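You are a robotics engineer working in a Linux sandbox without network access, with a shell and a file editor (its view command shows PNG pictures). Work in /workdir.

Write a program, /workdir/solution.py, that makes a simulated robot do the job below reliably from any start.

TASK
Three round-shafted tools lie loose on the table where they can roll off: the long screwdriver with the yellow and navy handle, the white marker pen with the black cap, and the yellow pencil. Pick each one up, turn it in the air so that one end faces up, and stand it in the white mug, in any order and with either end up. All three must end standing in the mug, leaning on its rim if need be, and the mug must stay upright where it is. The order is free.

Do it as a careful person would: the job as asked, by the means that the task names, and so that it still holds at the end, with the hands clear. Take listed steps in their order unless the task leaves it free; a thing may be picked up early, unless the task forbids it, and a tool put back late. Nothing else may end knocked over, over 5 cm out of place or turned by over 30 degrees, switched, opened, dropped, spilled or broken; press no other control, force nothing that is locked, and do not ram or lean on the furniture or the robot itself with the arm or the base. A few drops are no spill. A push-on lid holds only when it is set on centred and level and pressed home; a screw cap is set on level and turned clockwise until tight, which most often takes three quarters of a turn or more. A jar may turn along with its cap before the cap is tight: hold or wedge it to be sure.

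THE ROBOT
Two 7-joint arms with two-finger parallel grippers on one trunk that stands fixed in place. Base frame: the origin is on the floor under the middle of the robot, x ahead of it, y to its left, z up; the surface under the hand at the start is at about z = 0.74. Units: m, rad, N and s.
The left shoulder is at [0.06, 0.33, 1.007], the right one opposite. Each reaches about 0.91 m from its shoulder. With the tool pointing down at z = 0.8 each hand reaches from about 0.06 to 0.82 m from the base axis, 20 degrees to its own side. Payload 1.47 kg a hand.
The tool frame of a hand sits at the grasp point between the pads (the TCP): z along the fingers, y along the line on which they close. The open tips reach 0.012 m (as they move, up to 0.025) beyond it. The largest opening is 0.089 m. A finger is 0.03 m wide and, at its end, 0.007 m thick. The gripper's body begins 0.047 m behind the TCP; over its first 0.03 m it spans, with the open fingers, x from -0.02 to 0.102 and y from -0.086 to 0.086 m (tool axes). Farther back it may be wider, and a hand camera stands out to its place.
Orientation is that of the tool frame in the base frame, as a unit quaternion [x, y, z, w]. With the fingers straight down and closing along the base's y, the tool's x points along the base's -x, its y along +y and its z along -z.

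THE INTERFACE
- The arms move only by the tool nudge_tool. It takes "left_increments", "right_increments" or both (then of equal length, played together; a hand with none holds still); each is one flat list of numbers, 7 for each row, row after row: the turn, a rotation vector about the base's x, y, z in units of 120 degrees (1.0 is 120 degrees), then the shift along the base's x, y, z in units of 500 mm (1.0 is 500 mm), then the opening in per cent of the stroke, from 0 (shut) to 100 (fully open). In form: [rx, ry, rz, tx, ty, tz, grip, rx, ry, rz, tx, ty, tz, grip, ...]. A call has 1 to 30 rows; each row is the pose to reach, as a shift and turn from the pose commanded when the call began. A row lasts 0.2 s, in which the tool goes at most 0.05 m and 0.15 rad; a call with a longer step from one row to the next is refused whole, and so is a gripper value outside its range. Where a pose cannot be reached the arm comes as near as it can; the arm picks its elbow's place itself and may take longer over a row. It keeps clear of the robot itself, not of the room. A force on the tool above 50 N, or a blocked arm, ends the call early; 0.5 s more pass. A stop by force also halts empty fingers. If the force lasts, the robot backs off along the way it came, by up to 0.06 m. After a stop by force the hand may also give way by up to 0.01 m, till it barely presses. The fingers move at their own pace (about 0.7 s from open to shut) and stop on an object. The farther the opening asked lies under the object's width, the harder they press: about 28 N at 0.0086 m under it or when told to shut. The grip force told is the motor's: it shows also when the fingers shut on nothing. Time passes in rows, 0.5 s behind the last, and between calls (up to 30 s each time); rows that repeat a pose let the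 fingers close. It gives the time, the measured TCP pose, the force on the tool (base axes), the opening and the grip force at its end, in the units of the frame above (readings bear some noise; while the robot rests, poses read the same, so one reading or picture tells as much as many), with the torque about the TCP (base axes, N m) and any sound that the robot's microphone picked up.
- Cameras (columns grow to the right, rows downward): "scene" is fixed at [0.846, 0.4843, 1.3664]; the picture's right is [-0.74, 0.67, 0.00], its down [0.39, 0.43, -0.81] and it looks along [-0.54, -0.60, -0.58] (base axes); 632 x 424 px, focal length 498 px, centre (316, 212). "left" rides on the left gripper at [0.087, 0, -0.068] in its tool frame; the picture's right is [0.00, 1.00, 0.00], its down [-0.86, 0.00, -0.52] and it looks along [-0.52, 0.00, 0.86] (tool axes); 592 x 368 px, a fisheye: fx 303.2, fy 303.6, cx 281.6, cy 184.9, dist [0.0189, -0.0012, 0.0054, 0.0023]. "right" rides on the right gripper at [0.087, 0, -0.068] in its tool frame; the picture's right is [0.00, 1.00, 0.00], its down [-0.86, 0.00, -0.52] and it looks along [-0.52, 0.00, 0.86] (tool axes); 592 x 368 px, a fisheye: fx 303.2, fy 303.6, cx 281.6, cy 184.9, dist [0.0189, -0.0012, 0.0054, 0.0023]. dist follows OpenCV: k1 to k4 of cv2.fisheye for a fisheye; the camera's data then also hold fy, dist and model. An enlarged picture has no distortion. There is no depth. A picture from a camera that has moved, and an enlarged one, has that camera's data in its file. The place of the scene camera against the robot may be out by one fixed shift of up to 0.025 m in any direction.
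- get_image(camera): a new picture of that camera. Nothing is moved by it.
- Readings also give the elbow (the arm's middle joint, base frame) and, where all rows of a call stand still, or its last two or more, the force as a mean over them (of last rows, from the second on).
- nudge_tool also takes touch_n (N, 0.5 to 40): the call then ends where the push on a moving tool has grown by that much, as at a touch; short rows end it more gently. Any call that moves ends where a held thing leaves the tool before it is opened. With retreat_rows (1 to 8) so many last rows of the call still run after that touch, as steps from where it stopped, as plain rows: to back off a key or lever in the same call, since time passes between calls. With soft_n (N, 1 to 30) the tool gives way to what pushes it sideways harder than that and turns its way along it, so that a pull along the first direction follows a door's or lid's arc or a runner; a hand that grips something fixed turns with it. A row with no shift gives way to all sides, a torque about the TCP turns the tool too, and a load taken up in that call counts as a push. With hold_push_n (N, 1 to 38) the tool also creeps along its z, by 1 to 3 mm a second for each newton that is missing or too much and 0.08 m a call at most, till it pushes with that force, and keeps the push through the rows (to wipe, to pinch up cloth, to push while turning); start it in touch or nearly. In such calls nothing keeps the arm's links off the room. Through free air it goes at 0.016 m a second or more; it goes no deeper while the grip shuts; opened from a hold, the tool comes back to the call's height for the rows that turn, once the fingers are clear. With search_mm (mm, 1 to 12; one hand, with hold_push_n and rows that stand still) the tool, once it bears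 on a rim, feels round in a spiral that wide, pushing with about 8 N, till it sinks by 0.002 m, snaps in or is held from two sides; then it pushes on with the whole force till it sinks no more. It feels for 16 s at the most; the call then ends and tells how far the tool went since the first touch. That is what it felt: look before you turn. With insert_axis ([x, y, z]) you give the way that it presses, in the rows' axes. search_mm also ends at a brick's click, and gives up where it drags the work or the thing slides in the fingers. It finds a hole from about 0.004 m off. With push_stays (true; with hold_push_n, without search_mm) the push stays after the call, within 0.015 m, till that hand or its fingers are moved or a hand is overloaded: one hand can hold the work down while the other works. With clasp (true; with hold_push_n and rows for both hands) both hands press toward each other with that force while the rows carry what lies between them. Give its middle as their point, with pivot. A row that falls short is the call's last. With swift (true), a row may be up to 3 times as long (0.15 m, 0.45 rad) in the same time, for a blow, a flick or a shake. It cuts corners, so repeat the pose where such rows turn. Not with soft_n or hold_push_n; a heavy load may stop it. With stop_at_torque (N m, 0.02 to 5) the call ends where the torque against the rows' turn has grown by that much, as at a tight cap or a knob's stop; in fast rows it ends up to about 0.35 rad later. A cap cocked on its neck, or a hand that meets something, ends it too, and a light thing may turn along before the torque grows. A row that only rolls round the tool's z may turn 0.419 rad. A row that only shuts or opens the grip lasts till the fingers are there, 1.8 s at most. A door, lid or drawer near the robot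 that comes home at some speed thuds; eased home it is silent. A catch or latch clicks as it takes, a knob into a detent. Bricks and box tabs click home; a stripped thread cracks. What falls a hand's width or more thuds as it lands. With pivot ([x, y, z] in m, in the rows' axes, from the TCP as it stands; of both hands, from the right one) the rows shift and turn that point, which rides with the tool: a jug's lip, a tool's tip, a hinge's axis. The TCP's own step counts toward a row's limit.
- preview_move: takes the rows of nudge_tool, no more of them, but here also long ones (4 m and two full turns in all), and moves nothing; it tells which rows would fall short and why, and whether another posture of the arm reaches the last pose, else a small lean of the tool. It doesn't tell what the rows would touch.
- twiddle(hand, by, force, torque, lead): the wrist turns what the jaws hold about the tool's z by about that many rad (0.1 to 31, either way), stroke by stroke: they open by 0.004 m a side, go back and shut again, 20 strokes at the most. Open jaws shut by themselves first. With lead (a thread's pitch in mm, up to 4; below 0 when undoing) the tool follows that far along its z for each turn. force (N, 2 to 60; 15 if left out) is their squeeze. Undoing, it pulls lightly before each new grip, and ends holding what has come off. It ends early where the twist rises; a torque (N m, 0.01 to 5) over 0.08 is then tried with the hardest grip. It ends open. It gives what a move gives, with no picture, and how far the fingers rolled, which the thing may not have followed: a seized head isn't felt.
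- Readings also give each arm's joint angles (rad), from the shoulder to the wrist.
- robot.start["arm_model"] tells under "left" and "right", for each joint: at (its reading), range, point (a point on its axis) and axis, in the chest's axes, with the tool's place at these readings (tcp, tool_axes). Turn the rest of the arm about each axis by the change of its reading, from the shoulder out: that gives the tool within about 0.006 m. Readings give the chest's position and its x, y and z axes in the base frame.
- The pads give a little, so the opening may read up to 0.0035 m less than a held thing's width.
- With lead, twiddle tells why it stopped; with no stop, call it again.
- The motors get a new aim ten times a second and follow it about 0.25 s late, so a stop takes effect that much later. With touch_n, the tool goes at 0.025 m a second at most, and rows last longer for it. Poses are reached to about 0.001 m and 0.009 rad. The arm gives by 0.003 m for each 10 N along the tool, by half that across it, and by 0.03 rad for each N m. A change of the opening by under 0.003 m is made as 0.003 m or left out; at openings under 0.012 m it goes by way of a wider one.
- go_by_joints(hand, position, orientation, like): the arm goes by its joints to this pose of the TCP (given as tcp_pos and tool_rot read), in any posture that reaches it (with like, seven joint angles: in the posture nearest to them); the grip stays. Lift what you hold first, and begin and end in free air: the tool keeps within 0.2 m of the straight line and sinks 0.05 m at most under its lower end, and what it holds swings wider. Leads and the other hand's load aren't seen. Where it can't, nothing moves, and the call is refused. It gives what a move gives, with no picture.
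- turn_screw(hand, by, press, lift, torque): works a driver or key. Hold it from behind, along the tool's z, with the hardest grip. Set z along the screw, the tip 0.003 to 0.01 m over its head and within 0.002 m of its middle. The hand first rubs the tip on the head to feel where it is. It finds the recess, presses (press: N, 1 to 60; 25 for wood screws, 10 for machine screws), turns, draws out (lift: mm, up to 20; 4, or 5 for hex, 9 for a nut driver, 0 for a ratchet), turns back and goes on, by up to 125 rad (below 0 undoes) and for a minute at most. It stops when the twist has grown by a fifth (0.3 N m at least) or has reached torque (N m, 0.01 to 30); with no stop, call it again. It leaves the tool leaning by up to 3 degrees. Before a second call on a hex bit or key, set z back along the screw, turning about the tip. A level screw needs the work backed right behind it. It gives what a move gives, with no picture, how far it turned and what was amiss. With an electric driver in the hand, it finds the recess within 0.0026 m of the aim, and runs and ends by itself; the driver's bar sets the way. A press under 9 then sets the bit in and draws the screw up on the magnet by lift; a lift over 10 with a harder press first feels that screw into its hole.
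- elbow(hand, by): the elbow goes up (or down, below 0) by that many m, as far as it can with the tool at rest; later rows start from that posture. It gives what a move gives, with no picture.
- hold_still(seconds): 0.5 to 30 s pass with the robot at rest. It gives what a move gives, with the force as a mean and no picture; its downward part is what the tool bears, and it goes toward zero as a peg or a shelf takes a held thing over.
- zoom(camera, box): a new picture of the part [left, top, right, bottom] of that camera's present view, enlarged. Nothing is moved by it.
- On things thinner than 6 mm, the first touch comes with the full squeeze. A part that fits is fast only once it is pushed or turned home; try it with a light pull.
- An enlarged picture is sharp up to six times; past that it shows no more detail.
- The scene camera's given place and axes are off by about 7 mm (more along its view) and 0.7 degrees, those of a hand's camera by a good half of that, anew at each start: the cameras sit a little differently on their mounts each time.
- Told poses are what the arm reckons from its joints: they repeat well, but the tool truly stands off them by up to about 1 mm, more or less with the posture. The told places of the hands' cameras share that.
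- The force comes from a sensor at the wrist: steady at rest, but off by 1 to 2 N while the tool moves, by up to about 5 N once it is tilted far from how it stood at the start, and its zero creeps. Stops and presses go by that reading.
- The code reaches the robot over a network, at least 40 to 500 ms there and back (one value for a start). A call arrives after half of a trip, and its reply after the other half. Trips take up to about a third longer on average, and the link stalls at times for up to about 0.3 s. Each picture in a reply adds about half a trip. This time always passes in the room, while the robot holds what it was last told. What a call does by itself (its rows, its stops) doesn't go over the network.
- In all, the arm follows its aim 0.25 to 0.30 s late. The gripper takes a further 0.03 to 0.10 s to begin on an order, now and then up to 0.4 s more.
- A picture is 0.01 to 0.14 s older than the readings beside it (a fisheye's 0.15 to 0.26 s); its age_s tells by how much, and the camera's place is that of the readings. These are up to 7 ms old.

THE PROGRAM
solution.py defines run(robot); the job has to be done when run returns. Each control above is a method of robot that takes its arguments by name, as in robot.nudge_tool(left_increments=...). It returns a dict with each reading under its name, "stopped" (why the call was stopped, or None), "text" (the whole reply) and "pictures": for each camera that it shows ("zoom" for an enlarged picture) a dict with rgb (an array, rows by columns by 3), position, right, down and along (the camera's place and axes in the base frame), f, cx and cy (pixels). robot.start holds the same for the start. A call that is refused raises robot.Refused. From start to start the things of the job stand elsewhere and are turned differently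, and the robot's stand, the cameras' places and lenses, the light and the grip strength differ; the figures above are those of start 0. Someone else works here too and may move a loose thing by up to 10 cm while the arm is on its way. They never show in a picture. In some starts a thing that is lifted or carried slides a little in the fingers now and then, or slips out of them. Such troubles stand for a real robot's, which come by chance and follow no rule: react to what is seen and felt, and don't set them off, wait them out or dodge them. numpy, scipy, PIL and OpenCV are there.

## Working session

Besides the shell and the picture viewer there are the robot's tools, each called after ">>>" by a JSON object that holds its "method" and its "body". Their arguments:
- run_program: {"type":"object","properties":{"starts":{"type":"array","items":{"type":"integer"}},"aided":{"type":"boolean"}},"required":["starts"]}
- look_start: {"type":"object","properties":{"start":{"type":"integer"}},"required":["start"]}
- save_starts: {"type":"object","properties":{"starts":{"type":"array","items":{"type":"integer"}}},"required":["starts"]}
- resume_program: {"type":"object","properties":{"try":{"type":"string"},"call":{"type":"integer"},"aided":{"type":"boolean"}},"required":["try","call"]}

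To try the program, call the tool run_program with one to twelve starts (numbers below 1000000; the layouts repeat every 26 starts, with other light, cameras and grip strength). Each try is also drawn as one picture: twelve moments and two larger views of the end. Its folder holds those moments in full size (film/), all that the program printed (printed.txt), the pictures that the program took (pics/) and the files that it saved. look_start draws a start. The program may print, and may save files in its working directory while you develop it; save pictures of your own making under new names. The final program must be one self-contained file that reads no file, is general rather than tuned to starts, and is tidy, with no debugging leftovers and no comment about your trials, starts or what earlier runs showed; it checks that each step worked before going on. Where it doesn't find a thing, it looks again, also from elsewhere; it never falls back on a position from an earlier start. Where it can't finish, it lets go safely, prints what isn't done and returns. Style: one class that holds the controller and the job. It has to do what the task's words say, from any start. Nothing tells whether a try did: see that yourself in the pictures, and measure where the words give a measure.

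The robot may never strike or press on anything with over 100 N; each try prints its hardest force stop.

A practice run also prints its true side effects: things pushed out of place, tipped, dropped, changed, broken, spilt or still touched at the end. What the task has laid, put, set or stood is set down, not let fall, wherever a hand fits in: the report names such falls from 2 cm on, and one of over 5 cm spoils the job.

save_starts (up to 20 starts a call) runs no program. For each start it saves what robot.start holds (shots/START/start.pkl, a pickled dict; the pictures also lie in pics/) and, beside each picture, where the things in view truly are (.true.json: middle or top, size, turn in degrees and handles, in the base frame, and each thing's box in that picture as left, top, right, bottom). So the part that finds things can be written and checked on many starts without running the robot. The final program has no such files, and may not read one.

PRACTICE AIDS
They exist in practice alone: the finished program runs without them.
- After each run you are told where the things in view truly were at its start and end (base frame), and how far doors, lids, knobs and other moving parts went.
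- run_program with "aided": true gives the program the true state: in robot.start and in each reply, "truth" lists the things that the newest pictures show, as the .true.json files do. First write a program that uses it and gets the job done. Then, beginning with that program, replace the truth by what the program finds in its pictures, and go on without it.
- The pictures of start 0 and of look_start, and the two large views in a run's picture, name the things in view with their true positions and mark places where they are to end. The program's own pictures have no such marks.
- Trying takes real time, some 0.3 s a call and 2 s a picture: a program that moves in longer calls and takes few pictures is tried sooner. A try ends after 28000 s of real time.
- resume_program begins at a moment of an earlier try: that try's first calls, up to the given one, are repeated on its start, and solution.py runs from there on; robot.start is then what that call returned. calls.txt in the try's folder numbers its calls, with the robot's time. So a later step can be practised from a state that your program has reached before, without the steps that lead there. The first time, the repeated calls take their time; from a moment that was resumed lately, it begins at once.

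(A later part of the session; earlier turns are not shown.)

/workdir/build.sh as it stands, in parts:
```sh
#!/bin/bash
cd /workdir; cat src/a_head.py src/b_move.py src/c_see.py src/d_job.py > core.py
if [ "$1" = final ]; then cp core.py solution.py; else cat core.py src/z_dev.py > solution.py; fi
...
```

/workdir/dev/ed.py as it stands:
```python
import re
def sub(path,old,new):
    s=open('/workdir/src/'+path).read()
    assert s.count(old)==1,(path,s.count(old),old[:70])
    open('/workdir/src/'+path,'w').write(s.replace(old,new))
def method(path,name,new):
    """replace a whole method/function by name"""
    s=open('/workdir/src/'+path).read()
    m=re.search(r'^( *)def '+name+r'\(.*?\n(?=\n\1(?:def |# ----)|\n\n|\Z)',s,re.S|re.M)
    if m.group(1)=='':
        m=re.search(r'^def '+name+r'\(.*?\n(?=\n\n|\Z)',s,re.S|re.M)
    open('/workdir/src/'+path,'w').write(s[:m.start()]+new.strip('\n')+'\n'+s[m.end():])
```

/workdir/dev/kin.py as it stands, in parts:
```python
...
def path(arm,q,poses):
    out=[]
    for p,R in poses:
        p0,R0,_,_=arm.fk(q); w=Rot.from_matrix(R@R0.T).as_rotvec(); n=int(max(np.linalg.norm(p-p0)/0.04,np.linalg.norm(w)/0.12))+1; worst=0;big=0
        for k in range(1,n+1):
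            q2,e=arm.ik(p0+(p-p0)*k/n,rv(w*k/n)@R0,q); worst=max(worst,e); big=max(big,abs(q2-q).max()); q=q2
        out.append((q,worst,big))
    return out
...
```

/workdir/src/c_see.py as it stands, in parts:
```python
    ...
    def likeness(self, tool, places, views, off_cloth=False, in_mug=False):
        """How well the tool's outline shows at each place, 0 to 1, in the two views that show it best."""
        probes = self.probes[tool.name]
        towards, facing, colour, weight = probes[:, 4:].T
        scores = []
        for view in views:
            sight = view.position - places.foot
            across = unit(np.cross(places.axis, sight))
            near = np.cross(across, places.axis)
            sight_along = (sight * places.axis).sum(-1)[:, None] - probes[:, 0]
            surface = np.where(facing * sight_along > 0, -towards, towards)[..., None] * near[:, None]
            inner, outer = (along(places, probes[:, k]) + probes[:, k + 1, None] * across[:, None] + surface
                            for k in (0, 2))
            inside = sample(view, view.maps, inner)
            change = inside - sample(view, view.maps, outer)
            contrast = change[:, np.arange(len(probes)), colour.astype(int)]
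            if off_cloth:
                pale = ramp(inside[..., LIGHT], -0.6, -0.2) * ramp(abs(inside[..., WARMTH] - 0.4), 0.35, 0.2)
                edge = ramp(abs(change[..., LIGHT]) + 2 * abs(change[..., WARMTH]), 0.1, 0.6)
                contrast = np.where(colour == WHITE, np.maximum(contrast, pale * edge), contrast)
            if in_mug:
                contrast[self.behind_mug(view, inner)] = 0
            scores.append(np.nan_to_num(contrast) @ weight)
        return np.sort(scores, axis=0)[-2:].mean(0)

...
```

>>> {"method": "run_program", "body": {"starts": [80,81,82,86,89,90,91,93,94,104], "aided": false}}

```text
start 80: the program ran to its end; ended at 315 s after 124 calls; force stops 0; side effects: none; picture: runs/020_start80/film.png
truly, at the start (base frame, m): marker pen middle [0.41, -0.165, 0.749], turned 0.0 degrees; mug middle [0.746, 0.077, 0.787], turned -73.0 degrees; pencil middle [0.761, -0.229, 0.744], turned 126.0 degrees; navy-striped screwdriver middle [0.523, 0.05, 0.755], turned -34.0 degrees; olive air stapler magazine slide middle [0.415, -0.11, 0.762], slid to 0.0 (shut 0.0, open 0.11); olive air stapler hose coupler middle [0.315, -0.034, 0.762], turned -89.0 degrees; olive air stapler trigger middle [0.47, -0.07, 0.762], turned to -0.0 degrees (shut 0.0, open 14.0); olive air stapler middle [0.441, -0.05, 0.762], turned -89.0 degrees
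truly, at the end (base frame, m): marker pen middle [0.732, 0.111, 0.814], turned -15.0 degrees; mug middle [0.746, 0.077, 0.787], turned -73.0 degrees; pencil middle [0.746, 0.069, 0.822], turned 150.0 degrees; navy-striped screwdriver middle [0.754, 0.088, 0.879], turned -24.0 degrees; linen cover middle [0.522, 0.4, 0.779], its own corners [[0.291, 0.607, 0.751], [0.313, 0.17, 0.75], [0.747, 0.2, 0.742], [0.725, 0.622, 0.742]], 82% lying open; spare seat pad middle [0.522, 0.4, 0.747], turned -87.0 degrees; yellow air stapler middle [0.433, -0.819, 0.762], turned -82.0 degrees; yellow air stapler trigger middle [0.464, -0.836, 0.762], turned to -0.0 degrees (shut 0.0, open 14.0); backing strip middle [0.28, 0.365, 0.715], its own corners [[0.251, 0.552, 0.679], [0.296, 0.178, 0.67], [0.305, 0.179, 0.751], [0.285, 0.553, 0.751]], 44% lying open
truly, parts that move: olive air stapler magazine slide slides from 0 (shut) to 110 (open) mm: 0 at the start, 0 to 0 on the way, 0 at the end; olive air stapler trigger turns from 0 (shut) to 14 (open) degrees: -0 at the start, -0 to -0 on the way, -0 at the end; yellow air stapler trigger turns from 0 (shut) to 14 (open) degrees: -0 at the start, -0 to -0 on the way, -0 at the end

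start 81: the program ran to its end; ended at 321 s after 123 calls; force stops 0; side effects: none; picture: runs/020_start81/film.png
truly, at the start (base frame, m): marker pen middle [0.41, -0.065, 0.749], turned 0.0 degrees; mug middle [0.747, 0.169, 0.787], turned 93.0 degrees; pencil middle [0.664, -0.269, 0.744], turned 124.0 degrees; navy-striped screwdriver middle [0.523, 0.15, 0.755], turned -34.0 degrees; olive air stapler middle [0.441, 0.05, 0.762], turned -89.0 degrees; olive air stapler hose coupler middle [0.315, 0.066, 0.762], turned -89.0 degrees; olive air stapler trigger middle [0.47, 0.03, 0.762], turned to -0.0 degrees (shut 0.0, open 14.0); olive air stapler magazine slide middle [0.415, -0.01, 0.762], slid to 0.0 (shut 0.0, open 0.11); linen cover middle [0.522, 0.5, 0.779], its own corners [[0.291, 0.707, 0.751], [0.313, 0.27, 0.75], [0.747, 0.3, 0.742], [0.725, 0.722, 0.742]], 82% lying open; linen tie middle [0.273, 0.383, 0.696], its own corners [[0.268, 0.397, 0.619], [0.271, 0.365, 0.62], [0.3, 0.369, 0.763], [0.299, 0.402, 0.762]], 28% lying open
truly, at the end (base frame, m): marker pen middle [0.739, 0.169, 0.814], turned -6.0 degrees; mug middle [0.747, 0.169, 0.787], turned 93.0 degrees; pencil middle [0.743, 0.129, 0.82], turned 112.0 degrees; navy-striped screwdriver middle [0.762, 0.147, 0.879], turned 75.0 degrees; linen cover middle [0.522, 0.5, 0.779], its own corners [[0.291, 0.707, 0.751], [0.313, 0.27, 0.75], [0.747, 0.3, 0.742], [0.725, 0.722, 0.742]], 82% lying open; spare seat pad middle [0.522, 0.5, 0.747], turned -87.0 degrees; yellow air stapler middle [0.433, -0.719, 0.762], turned -82.0 degrees; yellow air stapler trigger middle [0.464, -0.736, 0.762], turned to -0.0 degrees (shut 0.0, open 14.0); yellow air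 stapler magazine slide middle [0.414, -0.782, 0.762], slid to 0.0 (shut 0.0, open 0.11); yellow air stapler hose coupler middle [0.306, -0.718, 0.762], turned -82.0 degrees; backing strip middle [0.28, 0.465, 0.715], its own corners [[0.251, 0.651, 0.679], [0.296, 0.278, 0.67], [0.305, 0.279, 0.751], [0.285, 0.653, 0.751]], 44% lying open
truly, parts that move: olive air stapler trigger turns from 0 (shut) to 14 (open) degrees: -0 at the start, -0 to -0 on the way, -0 at the end; olive air stapler magazine slide slides from 0 (shut) to 110 (open) mm: 0 at the start, 0 to 0 on the way, 0 at the end; yellow air stapler trigger turns from 0 (shut) to 14 (open) degrees: -0 at the start, -0 to -0 on the way, -0 at the end; yellow air stapler magazine slide slides from 0 (shut) to 110 (open) mm: 0 at the start, 0 to 0 on the way, 0 at the end

start 82: the program ran to its end; ended at 309 s after 122 calls; force stops 0; side effects: none; picture: runs/020_start82/film.png
truly, at the start (base frame, m): marker pen middle [0.41, -0.115, 0.749], turned 0.0 degrees; mug middle [0.775, 0.127, 0.787], turned -62.0 degrees; pencil middle [0.68, -0.324, 0.744], turned -109.0 degrees; navy-striped screwdriver middle [0.523, 0.1, 0.755], turned -34.0 degrees; olive air stapler magazine slide middle [0.415, -0.06, 0.762], slid to 0.0 (shut 0.0, open 0.11); olive air stapler trigger middle [0.47, -0.02, 0.762], turned to -0.0 degrees (shut 0.0, open 14.0); olive air stapler middle [0.441, 0.0, 0.762], turned -89.0 degrees; olive air stapler hose coupler middle [0.315, 0.016, 0.762], turned -89.0 degrees
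truly, at the end (base frame, m): marker pen middle [0.757, 0.158, 0.814], turned -11.0 degrees; mug middle [0.775, 0.127, 0.787], turned -62.0 degrees; pencil middle [0.766, 0.117, 0.822], turned 136.0 degrees; navy-striped screwdriver middle [0.779, 0.137, 0.879], turned -27.0 degrees; linen cover middle [0.522, 0.45, 0.779], its own corners [[0.291, 0.657, 0.751], [0.313, 0.22, 0.75], [0.747, 0.25, 0.742], [0.725, 0.672, 0.742]], 82% lying open; spare seat pad middle [0.522, 0.45, 0.747], turned -87.0 degrees; yellow air stapler middle [0.433, -0.769, 0.762], turned -82.0 degrees; yellow air stapler trigger middle [0.464, -0.786, 0.762], turned to -0.0 degrees (shut 0.0, open 14.0); backing strip middle [0.28, 0.415, 0.715], its own corners [[0.251, 0.601, 0.679], [0.296, 0.228, 0.67], [0.305, 0.229, 0.751], [0.285, 0.603, 0.751]], 44% lying open; yellow air stapler hose coupler middle [0.306, -0.768, 0.762], turned -82.0 degrees; yellow air stapler magazine slide middle [0.414, -0.832, 0.762], slid to 0.0 (shut 0.0, open 0.11)
truly, parts that move: olive air stapler magazine slide slides from 0 (shut) to 110 (open) mm: 0 at the start, 0 to 0 on the way, 0 at the end; olive air stapler trigger turns from 0 (shut) to 14 (open) degrees: -0 at the start, -0 to -0 on the way, -0 at the end; yellow air stapler trigger turns from 0 (shut) to 14 (open) degrees: -0 at the start, -0 to -0 on the way, -0 at the end; yellow air stapler magazine slide slides from 0 (shut) to 110 (open) mm: 0 at the start, 0 to 0 on the way, 0 at the end

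start 86: the program ran to its end; ended at 298 s after 111 calls; force stops 0; side effects: none; picture: runs/020_start86/film.png
truly, at the start (base frame, m): marker pen middle [0.36, -0.065, 0.749], turned 0.0 degrees; mug middle [0.776, 0.186, 0.787], turned 14.0 degrees; pencil middle [0.595, -0.184, 0.744], turned -7.0 degrees; navy-striped screwdriver middle [0.473, 0.15, 0.755], turned -34.0 degrees; olive air stapler middle [0.391, 0.05, 0.762], turned -89.0 degrees; olive air stapler hose coupler middle [0.265, 0.066, 0.762], turned -89.0 degrees; olive air stapler trigger middle [0.42, 0.03, 0.762], turned to -0.0 degrees (shut 0.0, open 14.0); olive air stapler magazine slide middle [0.365, -0.01, 0.762], slid to 0.0 (shut 0.0, open 0.11)
truly, at the end (base frame, m): marker pen middle [0.749, 0.199, 0.815], turned -4.0 degrees; mug middle [0.776, 0.186, 0.787], turned 14.0 degrees; pencil middle [0.742, 0.164, 0.833], turned -146.0 degrees; navy-striped screwdriver middle [0.771, 0.176, 0.879], turned 22.0 degrees; linen cover middle [0.472, 0.5, 0.779], its own corners [[0.241, 0.707, 0.751], [0.263, 0.27, 0.75], [0.697, 0.3, 0.742], [0.675, 0.722, 0.742]], 82% lying open; spare seat pad middle [0.472, 0.5, 0.747], turned -87.0 degrees; yellow air stapler middle [0.383, -0.719, 0.762], turned -82.0 degrees; yellow air stapler trigger middle [0.414, -0.736, 0.762], turned to -0.0 degrees (shut 0.0, open 14.0); yellow air stapler magazine slide middle [0.364, -0.782, 0.762], slid to 0.0 (shut 0.0, open 0.11); yellow air stapler hose coupler middle [0.256, -0.718, 0.762], turned -82.0 degrees
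truly, parts that move: olive air stapler trigger turns from 0 (shut) to 14 (open) degrees: -0 at the start, -0 to -0 on the way, -0 at the end; olive air stapler magazine slide slides from 0 (shut) to 110 (open) mm: 0 at the start, 0 to 0 on the way, 0 at the end; yellow air stapler trigger turns from 0 (shut) to 14 (open) degrees: -0 at the start, -0 to -0 on the way, -0 at the end; yellow air stapler magazine slide slides from 0 (shut) to 110 (open) mm: 0 at the start, 0 to 0 on the way, 0 at the end

start 89: the program ran to its end; ended at 382 s after 135 calls; force stops 0; side effects: none; picture: runs/020_start89/film.png
truly, at the start (base frame, m): marker pen middle [0.486, -0.114, 0.749], turned -4.0 degrees; mug middle [0.793, 0.131, 0.787], turned -36.0 degrees; pencil middle [0.683, -0.327, 0.744], turned 82.0 degrees; navy-striped screwdriver middle [0.523, 0.1, 0.755], turned -34.0 degrees; olive air stapler magazine slide middle [0.415, -0.06, 0.762], slid to 0.0 (shut 0.0, open 0.11); olive air stapler hose coupler middle [0.315, 0.016, 0.762], turned -89.0 degrees; olive air stapler middle [0.441, 0.0, 0.762], turned -89.0 degrees; olive air stapler trigger middle [0.47, -0.02, 0.762], turned to -0.0 degrees (shut 0.0, open 14.0)
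truly, at the end (base frame, m): marker pen middle [0.77, 0.158, 0.814], turned -11.0 degrees; mug middle [0.793, 0.131, 0.787], turned -36.0 degrees; pencil middle [0.75, 0.132, 0.83], turned -17.0 degrees; navy-striped screwdriver middle [0.792, 0.138, 0.879], turned -15.0 degrees; linen cover middle [0.522, 0.45, 0.779], its own corners [[0.291, 0.657, 0.751], [0.313, 0.22, 0.75], [0.747, 0.25, 0.742], [0.725, 0.672, 0.742]], 82% lying open; spare seat pad middle [0.522, 0.45, 0.747], turned -87.0 degrees; yellow air stapler middle [0.433, -0.769, 0.762], turned -82.0 degrees; yellow air stapler trigger middle [0.464, -0.786, 0.762], turned to -0.0 degrees (shut 0.0, open 14.0); backing strip middle [0.28, 0.415, 0.715], its own corners [[0.251, 0.601, 0.679], [0.296, 0.228, 0.67], [0.305, 0.229, 0.751], [0.285, 0.603, 0.751]], 44% lying open; yellow air stapler hose coupler middle [0.306, -0.768, 0.762], turned -82.0 degrees; yellow air stapler magazine slide middle [0.414, -0.832, 0.762], slid to 0.0 (shut 0.0, open 0.11)
truly, parts that move: olive air stapler magazine slide slides from 0 (shut) to 110 (open) mm: 0 at the start, 0 to 0 on the way, 0 at the end; olive air stapler trigger turns from 0 (shut) to 14 (open) degrees: -0 at the start, -0 to -0 on the way, -0 at the end; yellow air stapler trigger turns from 0 (shut) to 14 (open) degrees: -0 at the start, -0 to -0 on the way, -0 at the end; yellow air stapler magazine slide slides from 0 (shut) to 110 (open) mm: 0 at the start, 0 to 0 on the way, 0 at the end

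start 90: the program ran to its end; ended at 318 s after 124 calls; force stops 0; side effects: none; picture: runs/020_start90/film.png
truly, at the start (base frame, m): marker pen middle [0.46, -0.115, 0.749], turned 0.0 degrees; mug middle [0.788, 0.12, 0.787], turned 0.0 degrees; pencil middle [0.734, -0.246, 0.744], turned -119.0 degrees; navy-striped screwdriver middle [0.573, 0.1, 0.755], turned -34.0 degrees; olive air stapler hose coupler middle [0.365, 0.016, 0.762], turned -89.0 degrees; olive air stapler magazine slide middle [0.465, -0.06, 0.762], slid to 0.0 (shut 0.0, open 0.11); olive air stapler middle [0.491, 0.0, 0.762], turned -89.0 degrees; olive air stapler trigger middle [0.52, -0.02, 0.762], turned to -0.0 degrees (shut 0.0, open 14.0)
truly, at the end (base frame, m): marker pen middle [0.763, 0.137, 0.814], turned -5.0 degrees; mug middle [0.788, 0.12, 0.787], turned 0.0 degrees; pencil middle [0.771, 0.096, 0.821], turned 135.0 degrees; navy-striped screwdriver middle [0.784, 0.117, 0.879], turned 12.0 degrees; linen cover middle [0.572, 0.45, 0.779], its own corners [[0.341, 0.657, 0.751], [0.363, 0.22, 0.75], [0.797, 0.25, 0.742], [0.775, 0.672, 0.742]], 82% lying open; spare seat pad middle [0.572, 0.45, 0.747], turned -87.0 degrees; yellow air stapler middle [0.483, -0.769, 0.762], turned -82.0 degrees; yellow air stapler trigger middle [0.514, -0.786, 0.762], turned to -0.0 degrees (shut 0.0, open 14.0); backing strip middle [0.33, 0.415, 0.715], its own corners [[0.301, 0.601, 0.679], [0.346, 0.228, 0.67], [0.355, 0.229, 0.751], [0.335, 0.603, 0.751]], 44% lying open; yellow air stapler hose coupler middle [0.356, -0.768, 0.762], turned -82.0 degrees; yellow air stapler magazine slide middle [0.464, -0.832, 0.762], slid to 0.0 (shut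 0.0, open 0.11); linen tie middle [0.323, 0.333, 0.696], its own corners [[0.318, 0.347, 0.619], [0.321, 0.315, 0.62], [0.35, 0.319, 0.763], [0.349, 0.352, 0.762]], 28% lying open
truly, parts that move: olive air stapler magazine slide slides from 0 (shut) to 110 (open) mm: 0 at the start, 0 to 0 on the way, 0 at the end; olive air stapler trigger turns from 0 (shut) to 14 (open) degrees: -0 at the start, -0 to -0 on the way, -0 at the end; yellow air stapler trigger turns from 0 (shut) to 14 (open) degrees: -0 at the start, -0 to -0 on the way, -0 at the end; yellow air stapler magazine slide slides from 0 (shut) to 110 (open) mm: 0 at the start, 0 to 0 on the way, 0 at the end

start 91: the program ran to its end; ended at 314 s after 123 calls; force stops 0; side effects: none; picture: runs/020_start91/film.png
truly, at the start (base frame, m): marker pen middle [0.41, -0.165, 0.749], turned 0.0 degrees; mug middle [0.723, 0.072, 0.787], turned -165.0 degrees; pencil middle [0.788, -0.361, 0.744], turned -3.0 degrees; navy-striped screwdriver middle [0.523, 0.05, 0.755], turned -34.0 degrees; olive air stapler magazine slide middle [0.415, -0.11, 0.762], slid to 0.0 (shut 0.0, open 0.11); olive air stapler hose coupler middle [0.315, -0.034, 0.762], turned -89.0 degrees; olive air stapler trigger middle [0.47, -0.07, 0.762], turned to -0.0 degrees (shut 0.0, open 14.0); olive air stapler middle [0.441, -0.05, 0.762], turned -89.0 degrees
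truly, at the end (base frame, m): marker pen middle [0.736, 0.097, 0.815], turned -7.0 degrees; mug middle [0.727, 0.075, 0.787], turned -168.0 degrees; pencil middle [0.726, 0.092, 0.82], turned -74.0 degrees; navy-striped screwdriver middle [0.756, 0.074, 0.879], turned -147.0 degrees; linen cover middle [0.522, 0.4, 0.779], its own corners [[0.291, 0.607, 0.751], [0.313, 0.17, 0.75], [0.747, 0.2, 0.742], [0.725, 0.622, 0.742]], 82% lying open; spare seat pad middle [0.522, 0.4, 0.747], turned -87.0 degrees; yellow air stapler middle [0.433, -0.819, 0.762], turned -82.0 degrees; yellow air stapler trigger middle [0.464, -0.836, 0.762], turned to -0.0 degrees (shut 0.0, open 14.0); backing strip middle [0.28, 0.365, 0.715], its own corners [[0.251, 0.551, 0.679], [0.296, 0.178, 0.67], [0.305, 0.179, 0.751], [0.285, 0.553, 0.751]], 44% lying open
truly, parts that move: olive air stapler magazine slide slides from 0 (shut) to 110 (open) mm: 0 at the start, 0 to 0 on the way, 0 at the end; olive air stapler trigger turns from 0 (shut) to 14 (open) degrees: -0 at the start, -0 to -0 on the way, -0 at the end; yellow air stapler trigger turns from 0 (shut) to 14 (open) degrees: -0 at the start, -0 to -0 on the way, -0 at the end

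start 93: the program ran to its end; ended at 339 s after 127 calls; force stops 0; side effects: none; picture: runs/020_start93/film.png
truly, at the start (base frame, m): marker pen middle [0.41, -0.115, 0.749], turned 0.0 degrees; mug middle [0.778, 0.123, 0.787], turned -146.0 degrees; pencil middle [0.627, -0.194, 0.744], turned -88.0 degrees; navy-striped screwdriver middle [0.523, 0.1, 0.755], turned -34.0 degrees; olive air stapler magazine slide middle [0.415, -0.06, 0.762], slid to 0.0 (shut 0.0, open 0.11); olive air stapler trigger middle [0.47, -0.02, 0.762], turned to -0.0 degrees (shut 0.0, open 14.0); olive air stapler middle [0.441, 0.0, 0.762], turned -89.0 degrees; olive air stapler hose coupler middle [0.315, 0.016, 0.762], turned -89.0 degrees
truly, at the end (base frame, m): marker pen middle [0.783, 0.151, 0.814], turned -13.0 degrees; mug middle [0.778, 0.123, 0.787], turned -146.0 degrees; pencil middle [0.798, 0.109, 0.821], turned 145.0 degrees; navy-striped screwdriver middle [0.807, 0.131, 0.879], turned -81.0 degrees; linen cover middle [0.522, 0.45, 0.779], its own corners [[0.291, 0.657, 0.751], [0.313, 0.22, 0.75], [0.747, 0.25, 0.742], [0.725, 0.672, 0.742]], 82% lying open; spare seat pad middle [0.522, 0.45, 0.747], turned -87.0 degrees; yellow air stapler middle [0.433, -0.769, 0.762], turned -82.0 degrees; yellow air stapler trigger middle [0.464, -0.786, 0.762], turned to -0.0 degrees (shut 0.0, open 14.0); backing strip middle [0.28, 0.415, 0.715], its own corners [[0.251, 0.601, 0.679], [0.296, 0.228, 0.67], [0.305, 0.229, 0.751], [0.285, 0.603, 0.751]], 44% lying open; yellow air stapler hose coupler middle [0.306, -0.768, 0.762], turned -82.0 degrees; yellow air stapler magazine slide middle [0.414, -0.832, 0.762], slid to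 0.0 (shut 0.0, open 0.11)
truly, parts that move: olive air stapler magazine slide slides from 0 (shut) to 110 (open) mm: 0 at the start, 0 to 0 on the way, 0 at the end; olive air stapler trigger turns from 0 (shut) to 14 (open) degrees: -0 at the start, -0 to -0 on the way, -0 at the end; yellow air stapler trigger turns from 0 (shut) to 14 (open) degrees: -0 at the start, -0 to -0 on the way, -0 at the end; yellow air stapler magazine slide slides from 0 (shut) to 110 (open) mm: 0 at the start, 0 to 0 on the way, 0 at the end
A step failed: the marker pen slipped out of the fingers.

start 94: the program ran to its end; ended at 322 s after 122 calls; force stops 0; side effects: none; picture: runs/020_start94/film.png
truly, at the start (base frame, m): marker pen middle [0.41, -0.115, 0.749], turned 0.0 degrees; mug middle [0.821, 0.12, 0.787], turned -113.0 degrees; pencil middle [0.635, -0.19, 0.744], turned -58.0 degrees; navy-striped screwdriver middle [0.523, 0.1, 0.755], turned -34.0 degrees; olive air stapler middle [0.441, 0.0, 0.762], turned -89.0 degrees; olive air stapler hose coupler middle [0.315, 0.016, 0.762], turned -89.0 degrees; olive air stapler trigger middle [0.47, -0.02, 0.762], turned to -0.0 degrees (shut 0.0, open 14.0); olive air stapler magazine slide middle [0.415, -0.06, 0.762], slid to 0.0 (shut 0.0, open 0.11); linen cover middle [0.522, 0.45, 0.779], its own corners [[0.291, 0.657, 0.751], [0.313, 0.22, 0.75], [0.747, 0.25, 0.742], [0.725, 0.672, 0.742]], 82% lying open; linen tie middle [0.273, 0.333, 0.696], its own corners [[0.268, 0.347, 0.619], [0.271, 0.315, 0.62], [0.3, 0.319, 0.763], [0.299, 0.352, 0.762]], 28% lying open; backing strip middle [0.28, 0.415, 0.715], its own corners [[0.251, 0.602, 0.679], [0.296, 0.228, 0.67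], [0.305, 0.229, 0.751], [0.285, 0.603, 0.751]], 44% lying open
truly, at the end (base frame, m): marker pen middle [0.818, 0.15, 0.815], turned 8.0 degrees; mug middle [0.821, 0.12, 0.787], turned -113.0 degrees; pencil middle [0.825, 0.11, 0.822], turned 131.0 degrees; navy-striped screwdriver middle [0.839, 0.131, 0.879], turned -67.0 degrees; linen cover middle [0.522, 0.45, 0.779], its own corners [[0.291, 0.657, 0.751], [0.313, 0.22, 0.75], [0.747, 0.25, 0.742], [0.725, 0.672, 0.742]], 82% lying open; spare seat pad middle [0.522, 0.45, 0.747], turned -87.0 degrees; yellow air stapler middle [0.433, -0.769, 0.762], turned -82.0 degrees; yellow air stapler trigger middle [0.464, -0.786, 0.762], turned to -0.0 degrees (shut 0.0, open 14.0); backing strip middle [0.28, 0.415, 0.715], its own corners [[0.251, 0.602, 0.679], [0.296, 0.228, 0.67], [0.305, 0.229, 0.751], [0.285, 0.603, 0.751]], 44% lying open; yellow air stapler hose coupler middle [0.306, -0.768, 0.762], turned -82.0 degrees; yellow air stapler magazine slide middle [0.414, -0.832, 0.762], slid to 0.0 (shut 0.0, open 0.11)
truly, parts that move: olive air stapler trigger turns from 0 (shut) to 14 (open) degrees: -0 at the start, -0 to -0 on the way, -0 at the end; olive air stapler magazine slide slides from 0 (shut) to 110 (open) mm: 0 at the start, 0 to 0 on the way, 0 at the end; yellow air stapler trigger turns from 0 (shut) to 14 (open) degrees: -0 at the start, -0 to -0 on the way, -0 at the end; yellow air stapler magazine slide slides from 0 (shut) to 110 (open) mm: 0 at the start, 0 to 0 on the way, 0 at the end

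start 104: the program ran to its end; ended at 349 s after 137 calls; force stops 0; side effects: none; picture: runs/020_start104/film.png
truly, at the start (base frame, m): marker pen middle [0.378, -0.114, 0.749], turned 179.0 degrees; mug middle [0.688, 0.12, 0.787], turned 0.0 degrees; pencil middle [0.558, -0.217, 0.744], turned 30.0 degrees; navy-striped screwdriver middle [0.473, 0.1, 0.755], turned -34.0 degrees; olive air stapler middle [0.391, 0.0, 0.762], turned -89.0 degrees; olive air stapler magazine slide middle [0.365, -0.06, 0.762], slid to 0.0 (shut 0.0, open 0.11); olive air stapler trigger middle [0.42, -0.02, 0.762], turned to -0.0 degrees (shut 0.0, open 14.0); olive air stapler hose coupler middle [0.265, 0.016, 0.762], turned -89.0 degrees; linen cover middle [0.472, 0.45, 0.779], its own corners [[0.241, 0.657, 0.751], [0.263, 0.22, 0.75], [0.697, 0.25, 0.742], [0.675, 0.672, 0.742]], 82% lying open; spare seat pad middle [0.472, 0.45, 0.747], turned -87.0 degrees; linen tie middle [0.223, 0.333, 0.696], its own corners [[0.218, 0.347, 0.619], [0.221, 0.315, 0.62], [0.25, 0.319, 0.763], [0.249, 0.352, 0.762]], 28% lying open
truly, at the end (base frame, m): marker pen middle [0.662, 0.138, 0.814], turned -16.0 degrees; mug middle [0.688, 0.12, 0.787], turned 0.0 degrees; pencil middle [0.67, 0.094, 0.822], turned 136.0 degrees; navy-striped screwdriver middle [0.682, 0.115, 0.879], turned 18.0 degrees; linen cover middle [0.472, 0.45, 0.779], its own corners [[0.241, 0.657, 0.751], [0.263, 0.22, 0.75], [0.697, 0.25, 0.742], [0.675, 0.672, 0.742]], 82% lying open; spare seat pad middle [0.472, 0.45, 0.747], turned -87.0 degrees; yellow air stapler middle [0.383, -0.769, 0.762], turned -82.0 degrees; yellow air stapler trigger middle [0.414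, -0.786, 0.762], turned to -0.0 degrees (shut 0.0, open 14.0)
truly, parts that move: olive air stapler magazine slide slides from 0 (shut) to 110 (open) mm: 0 at the start, 0 to 0 on the way, 0 at the end; olive air stapler trigger turns from 0 (shut) to 14 (open) degrees: -0 at the start, -0 to -0 on the way, -0 at the end; yellow air stapler trigger turns from 0 (shut) to 14 (open) degrees: -0 at the start, -0 to -0 on the way, -0 at the end
```

```bash
cd /workdir && python3 - <<'E'
import sys; sys.path.insert(0,'dev')
from ed import *
sub('c_see.py','''        """How well the tool's outline shows at each place, 0 to 1, in the two views that show it best."""
''','''        """How well the tool's outline shows at each place, 0 to 1, in the two views that show it best.

        With off_cloth, white parts count against any background; with in_mug, hidden parts count as unseen.
        """
''')
E
python3 dev/sm.py '020*' | cut -c1-230; python3 dev/clr.py '020*'; grep -n -E "find_mug|find_standing|measure_hold|plan_insertion|touch|> " runs/020_start91/log.txt | cut -c1-200
```

```text
020_80 l:J3 0.7 J5 0.7 J4 0.8 J6 -1.07 J7 2.0 r:J3 1.0 J5 1.3 J4 0.8 J6 -1.27 J7 1.2 short=0 gbj=0 picks=SSMpP ins=-0.0/6 path=-0.4 slide=m+1/+0.07
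020_81 l:J3 1.3 J5 0.8 J4 1.1 J6 -1.21 J7 1.3 r:J3 1.4 J5 1.4 J4 1.6 J6 -1.35 J7 1.0 short=0 gbj=1 picks=SSMpP ins=-0.0/6 path=-0.5
020_82 l:J3 0.9 J5 0.6 J4 1.1 J6 -1.03 J7 1.4 r:J3 1.4 J5 1.4 J4 1.5 J6 -1.18 J7 1.1 short=0 gbj=0 picks=SSMpP ins=-0.1/6 path=-0.6
020_86 l:J3 1.1 J5 0.9 J4 1.1 J6 -1.06 J7 2.4 r:J3 1.4 J5 1.3 J4 1.5 J6 -1.27 J7 1.3 short=0 gbj=1 picks=SSMP ins=-0.0/6 path=-0.8 slide=m-0/+0.18
020_89 l:J3 0.8 J5 0.7 J4 1.1 J6 -1.10 J7 1.1 r:J3 1.7 J5 1.6 J4 1.5 J6 -0.82 J7 2.2 short=0 gbj=0 picks=SSMMpP ins=-0.0/6 path=-0.8
020_90 l:J3 0.7 J5 0.8 J4 0.8 J6 -1.10 J7 1.9 r:J3 1.4 J5 1.4 J4 1.1 J6 -1.20 J7 0.8 short=0 gbj=0 picks=SSMpP ins=-0.1/6 path=-0.7
020_91 l:J3 0.8 J5 0.7 J4 0.9 J6 -1.10 J7 1.3 r:J3 1.3 J5 1.5 J4 0.9 J6 -1.32 J7 1.5 short=0 gbj=0 picks=SSMpP ins=-0.1/6 path=-0.4
020_93 l:J3 0.9 J5 0.5 J4 1.0 J6 -1.02 J7 2.1 r:J3 2.9 J5 2.9 J4 0.6 J6 -1.66 J7 3.1 short=2 gbj=1 picks=SSMMP ins=-0.0/6 path=-624.3 !!! follow the marker pen slipped out of the fingers score 0.463884309
020_94 l:J3 1.0 J5 0.7 J4 1.1 J6 -0.87 J7 1.8 r:J3 1.4 J5 1.5 J4 1.4 J6 -0.98 J7 2.7 short=0 gbj=1 picks=SSMpP ins=-0.0/6 path=-0.5 slide=s+1/+0.11
020_104 l:J3 1.2 J5 0.9 J4 1.1 J6 -1.24 J7 1.5 r:J3 1.2 J5 1.3 J4 1.6 J6 -1.33 J7 1.0 short=0 gbj=0 picks=SSMMpP ins=-0.0/6 path=-0.5
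020_start104 | cush    58 @127 J7=0.34 | stap   128 @127 J7=0.34 | table   105 @127 J7=0.34
020_start80 | cush    33 @47 J7=-0.41 | stap   121 @114 J7=-0.02 | table    91 @47 J7=-0.41
020_start81 | cush    62 @73 J7=0.43 | stap    61 @112 J7=-0.80 | table    72 @112 J7=-0.80
020_start82 | cush    24 @72 J7=-0.47 | stap    99 @112 J7=-0.34 | table    82 @72 J7=-0.47
020_start86 | cush    66 @46 J7=0.44 | stap   127 @101 J7=0.56 | table   111 @46 J7=0.44
020_start89 | cush    27 @125 J7=-0.47 | stap    92 @125 J7=-0.47 | table    78 @125 J7=-0.47
020_start90 | cush    30 @114 J7=-0.24 | stap    86 @114 J7=-0.24 | table    84 @114 J7=-0.24
020_start91 | cush    26 @72 J7=-0.12 | stap   104 @114 J7=-0.17 | table    84 @72 J7=-0.12
020_start93 | cush    61 @117 J7=0.39 | stap   123 @117 J7=0.39 | table   106 @117 J7=0.39
020_start94 | cush    58 @72 J7=0.56 | stap   111 @112 J7=0.17 | table   111 @45 J7=-0.79
18:find_mug: [0.7392 0.0764 0.7382] s=0.84 ERR= (0.4s)
25:> pick left screwdriver [0.06   0.075  0.0121]
30:  #20 nudge l n=15 t=51.4 p=[0.4629, 0.0918, 0.7713] F=[0.0, 0.1, -0.2] w=0.05 q=[0.82, 0.38, -0.29, 2.18, 0.16, 0.68, -0.18] touch  
31:  #21 nudge l n=9 t=53.8 p=[0.4625, 0.0905, 0.7641] F=[0.3, 0.4, -0.2] w=0.05 q=[0.82, 0.4, -0.28, 2.18, 0.17, 0.66, -0.18] touch stopped in row 9 (left hand): the force on the tool changed by as m
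34:> lay_down left
38:  #25 nudge l n=17 t=67.6 p=[0.6188, 0.058, 0.7707] F=[-0.3, -0.5, -0.9] w=0.0295 q=[0.59, 0.77, -0.15, 1.52, 0.04, 0.89, -1.27] touch  
39:  #26 nudge l n=13 t=69.7 p=[0.6191, 0.058, 0.7661] F=[0.1, 0.1, 0.7] w=0.0295 q=[0.59, 0.78, -0.15, 1.5, 0.05, 0.89, -1.26] touch stopped in row 7 (left hand): the force on the tool changed by as 
43:> pick left screwdriver [0.14   0.28   0.0147]
48:  #32 nudge l n=15 t=80.2 p=[0.6059, -0.0239, 0.7729] F=[-0.4, -0.6, -0.1] w=0.0255 q=[0.75, 0.98, -0.16, 1.13, -0.12, 1.18, -1.01] touch  
49:  #33 nudge l n=8 t=82.3 p=[0.6062, -0.0241, 0.7685] F=[-0.2, 0.0, 1.0] w=0.026 q=[0.75, 0.99, -0.16, 1.13, -0.12, 1.17, -1.01] touch stopped in row 7 (left hand): the force on the tool changed by 
52:> stand_in_mug left
61:find_mug: [0.7427 0.0782 0.7382] s=0.85 ERR= (0.1s)
62:measure_hold: [0.1406 0.2731 0.014 ] s=0.51 c=[0.6437 0.1038 1.0034] yaw=-74.7 el=89.7 (0.2s)
63:plan_insertion: [ 0.014  -0.0048 -0.0011 -0.0009 -0.3535] merit=-0.00 pose=[ 0.744   0.078   0.8896 -0.4491 -1.2183 -0.3544] (0.3s)
67:find_mug: [0.7429 0.0785 0.7382] s=0.66 ERR= (0.1s)
68:measure_hold: [0.1402 0.2854 0.0137] s=0.52 c=[0.7564 0.0734 0.9876] yaw=156.4 el=89.2 (0.1s)
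69:plan_insertion: [ 0.0139 -0.0051 -0.001  -0.0008 -0.3568] merit=-0.00 pose=[ 0.7441  0.0776  0.8892 -0.4488 -1.2052 -0.3576] (0.2s)
71:  #45 nudge l n=21 t=115.0 p=[0.7447, 0.0779, 0.8967] F=[1.8, -0.4, 0.7] w=0.0065 q=[0.63, 0.87, -0.4, 1.86, -0.1, -0.84, 0.36] touch  
72:  #46 nudge l n=22 t=117.5 p=[0.7448, 0.0777, 0.8901] F=[2.4, -0.5, 2.0] w=0.0065 q=[0.62, 0.89, -0.39, 1.85, -0.1, -0.85, 0.35] touch stopped in row 10 (left hand): the force on the tool changed b
81:find_mug: [0.7429 0.0784 0.7382] s=0.77 ERR= (0.2s)
82:find_standing: screwdriver s=0.51 c=[0.7558 0.0742 0.8772] yaw=172.1 el=89.4 foot=[14.3 -4.4] (0.4s)
84:> pick left marker pen [0.116  0.31   0.0214]
91:  #59 nudge l n=15 t=145.5 p=[0.4623, -0.1645, 0.7737] F=[0.1, -0.4, -0.5] w=0.0367 q=[1.05, 1.06, -0.46, 1.04, 0.62, 1.39, 0.56] touch  
92:  #60 nudge l n=9 t=147.5 p=[0.4623, -0.1645, 0.7679] F=[0.3, 0.0, 0.6] w=0.0367 q=[1.05, 1.06, -0.45, 1.04, 0.62, 1.38, 0.55] touch stopped in row 7 (left hand): the force on the tool changed by a
95:> stand_in_mug left
103:find_mug: [0.7429 0.0783 0.7382] s=0.74 ERR= (0.1s)
104:find_standing: screwdriver s=0.48 c=[0.7549 0.0733 0.8772] yaw=-165.1 el=89.5 foot=[13.1 -4.7] (0.3s)
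105:measure_hold: [0.1163 0.3052 0.0203] s=0.64 c=[0.6527 0.1189 0.9307] yaw=-70.8 el=89.6 (0.2s)
106:plan_insertion: [-0.0066  0.0193  0.0029 -0.0009 -0.3425] merit=-0.14 pose=[ 0.7184  0.104   0.8677 -0.4241 -1.1892 -0.3425] (0.3s)
110:find_mug: [0.7429 0.078  0.7382] s=0.58 ERR= (0.1s)
111:measure_hold: [0.1165 0.3106 0.0198] s=0.82 c=[0.7365 0.0968 0.9224] yaw=112.9 el=89.8 (0.1s)
112:plan_insertion: [-0.0072  0.0193 -0.0001  0.0002 -0.3354] merit=-0.14 pose=[ 0.7179  0.1039  0.8678 -0.4149 -1.1901 -0.3352] (0.2s)
114:  #71 nudge l n=21 t=178.5 p=[0.7178, 0.1042, 0.8757] F=[2.0, -0.4, 1.3] w=0.02 q=[0.21, 0.81, 0.15, 1.99, 0.02, -0.91, -0.12] touch  
115:  #72 nudge l n=22 t=181.2 p=[0.718, 0.1043, 0.8676] F=[2.3, -0.5, 1.7] w=0.02 q=[0.21, 0.82, 0.15, 1.98, 0.02, -0.91, -0.12] touch stopped in row 10 (left hand): the force on the tool changed by 
125:find_mug: [0.7425 0.0781 0.7382] s=0.57 ERR= (0.2s)
126:find_standing: screwdriver s=0.50 c=[0.7542 0.0727 0.8772] yaw=-160.8 el=89.5 foot=[12.7 -5.1] (0.5s)
127:find_standing: marker pen s=0.46 c=[0.7352 0.0989 0.8122] yaw=-121.2 el=87.9 foot=[-6.  22.9] (0.3s)
131:> pick right pencil [0.092  3.0666 0.0233]
138:  #85 nudge r n=15 t=210.0 p=[0.7784, -0.3609, 0.7715] F=[-0.4, -0.2, 0.2] w=0.028 q=[0.0, 1.09, -0.09, 0.95, 0.09, 1.03, -0.03] touch  
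139:  #86 nudge r n=9 t=212.1 p=[0.7781, -0.3617, 0.7661] F=[-0.8, 0.3, 0.7] w=0.028 q=[-0.0, 1.1, -0.08, 0.96, 0.09, 1.02, -0.05] touch stopped in row 8 (right hand): the force on the tool changed by
142:> lay_down right
146:  #90 nudge r n=17 t=225.9 p=[0.5111, -0.1824, 0.7713] F=[-0.6, 0.2, 0.4] w=0.0067 q=[0.22, 0.32, 0.09, 2.29, -0.02, 0.46, -0.25] touch  
147:  #91 nudge r n=14 t=227.9 p=[0.5111, -0.1826, 0.7664] F=[-0.8, -0.1, 0.8] w=0.0067 q=[0.22, 0.33, 0.09, 2.29, -0.02, 0.44, -0.26] touch stopped in row 7 (right hand): the force on the tool change
151:> pick left pencil [0.148  0.22   0.0255]
158:  #99 nudge l n=15 t=250.4 p=[0.4635, -0.2113, 0.7733] F=[-0.4, -0.4, 0.5] w=0.0275 q=[0.72, 1.0, 0.46, 1.17, -0.68, 1.12, -1.25] touch  
159:  #100 nudge l n=9 t=252.3 p=[0.4637, -0.2121, 0.7677] F=[-0.1, -0.4, 0.8] w=0.0275 q=[0.73, 1.02, 0.45, 1.15, -0.68, 1.12, -1.25] touch stopped in row 7 (left hand): the force on the tool changed
162:> stand_in_mug left
171:find_mug: [0.7427 0.0782 0.7382] s=0.49 ERR= (0.1s)
172:find_standing: screwdriver s=0.53 c=[0.7538 0.0721 0.8772] yaw=-156.0 el=89.4 foot=[12.3 -5.5] (0.2s)
173:find_standing: marker pen s=0.45 c=[0.7351 0.0991 0.8122] yaw=-119.3 el=87.4 foot=[-6.1 23.5] (0.2s)
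174:measure_hold: [0.1484 0.2175 0.0248] s=0.76 c=[0.6619 0.1029 0.9485] yaw=150.2 el=89.9 (0.1s)
175:plan_insertion: [-0.0189 -0.0167  0.0138 -0.0244 -0.3477] merit=-0.00 pose=[ 0.7032  0.0659  0.8994 -0.4484 -1.2543 -0.3621] (0.3s)
178:find_mug: [0.7425 0.0781 0.7382] s=0.43 ERR= (0.1s)
179:measure_hold: [0.1487 0.216  0.0241] s=0.67 c=[0.7262 0.0564 0.9408] yaw=-62.7 el=88.7 (0.1s)
180:plan_insertion: [-0.0194 -0.0167  0.0093 -0.0192 -0.3414] merit=-0.00 pose=[ 0.7026  0.0664  0.8994 -0.444  -1.2639 -0.3533] (0.2s)
182:  #112 nudge l n=21 t=286.9 p=[0.7024, 0.0661, 0.9075] F=[2.3, -0.6, 0.9] w=0.0075 q=[0.31, 0.78, 0.16, 2.0, 0.12, -0.98, -0.17] touch  
183:  #113 nudge l n=22 t=289.6 p=[0.7025, 0.0663, 0.899] F=[2.2, -0.8, 2.0] w=0.0075 q=[0.3, 0.8, 0.15, 1.99, 0.12, -0.99, -0.17] touch stopped in row 11 (left hand): the force on the tool changed by
192:find_mug: [0.743  0.0787 0.7382] s=0.53 ERR= (0.2s)
193:find_standing: screwdriver s=0.50 c=[0.7547 0.073  0.8772] yaw=65.1 el=89.5 foot=[11.3 -6.6] (0.4s)
194:find_standing: marker pen s=0.41 c=[0.7355 0.0992 0.8122] yaw=-111.4 el=87.9 foot=[-6.6 22.8] (0.3s)
195:find_standing: pencil s=0.69 c=[0.7249 0.0928 0.8174] yaw=105.4 el=57.1 foot=[ -5.7 -30.9] (0.2s)
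```

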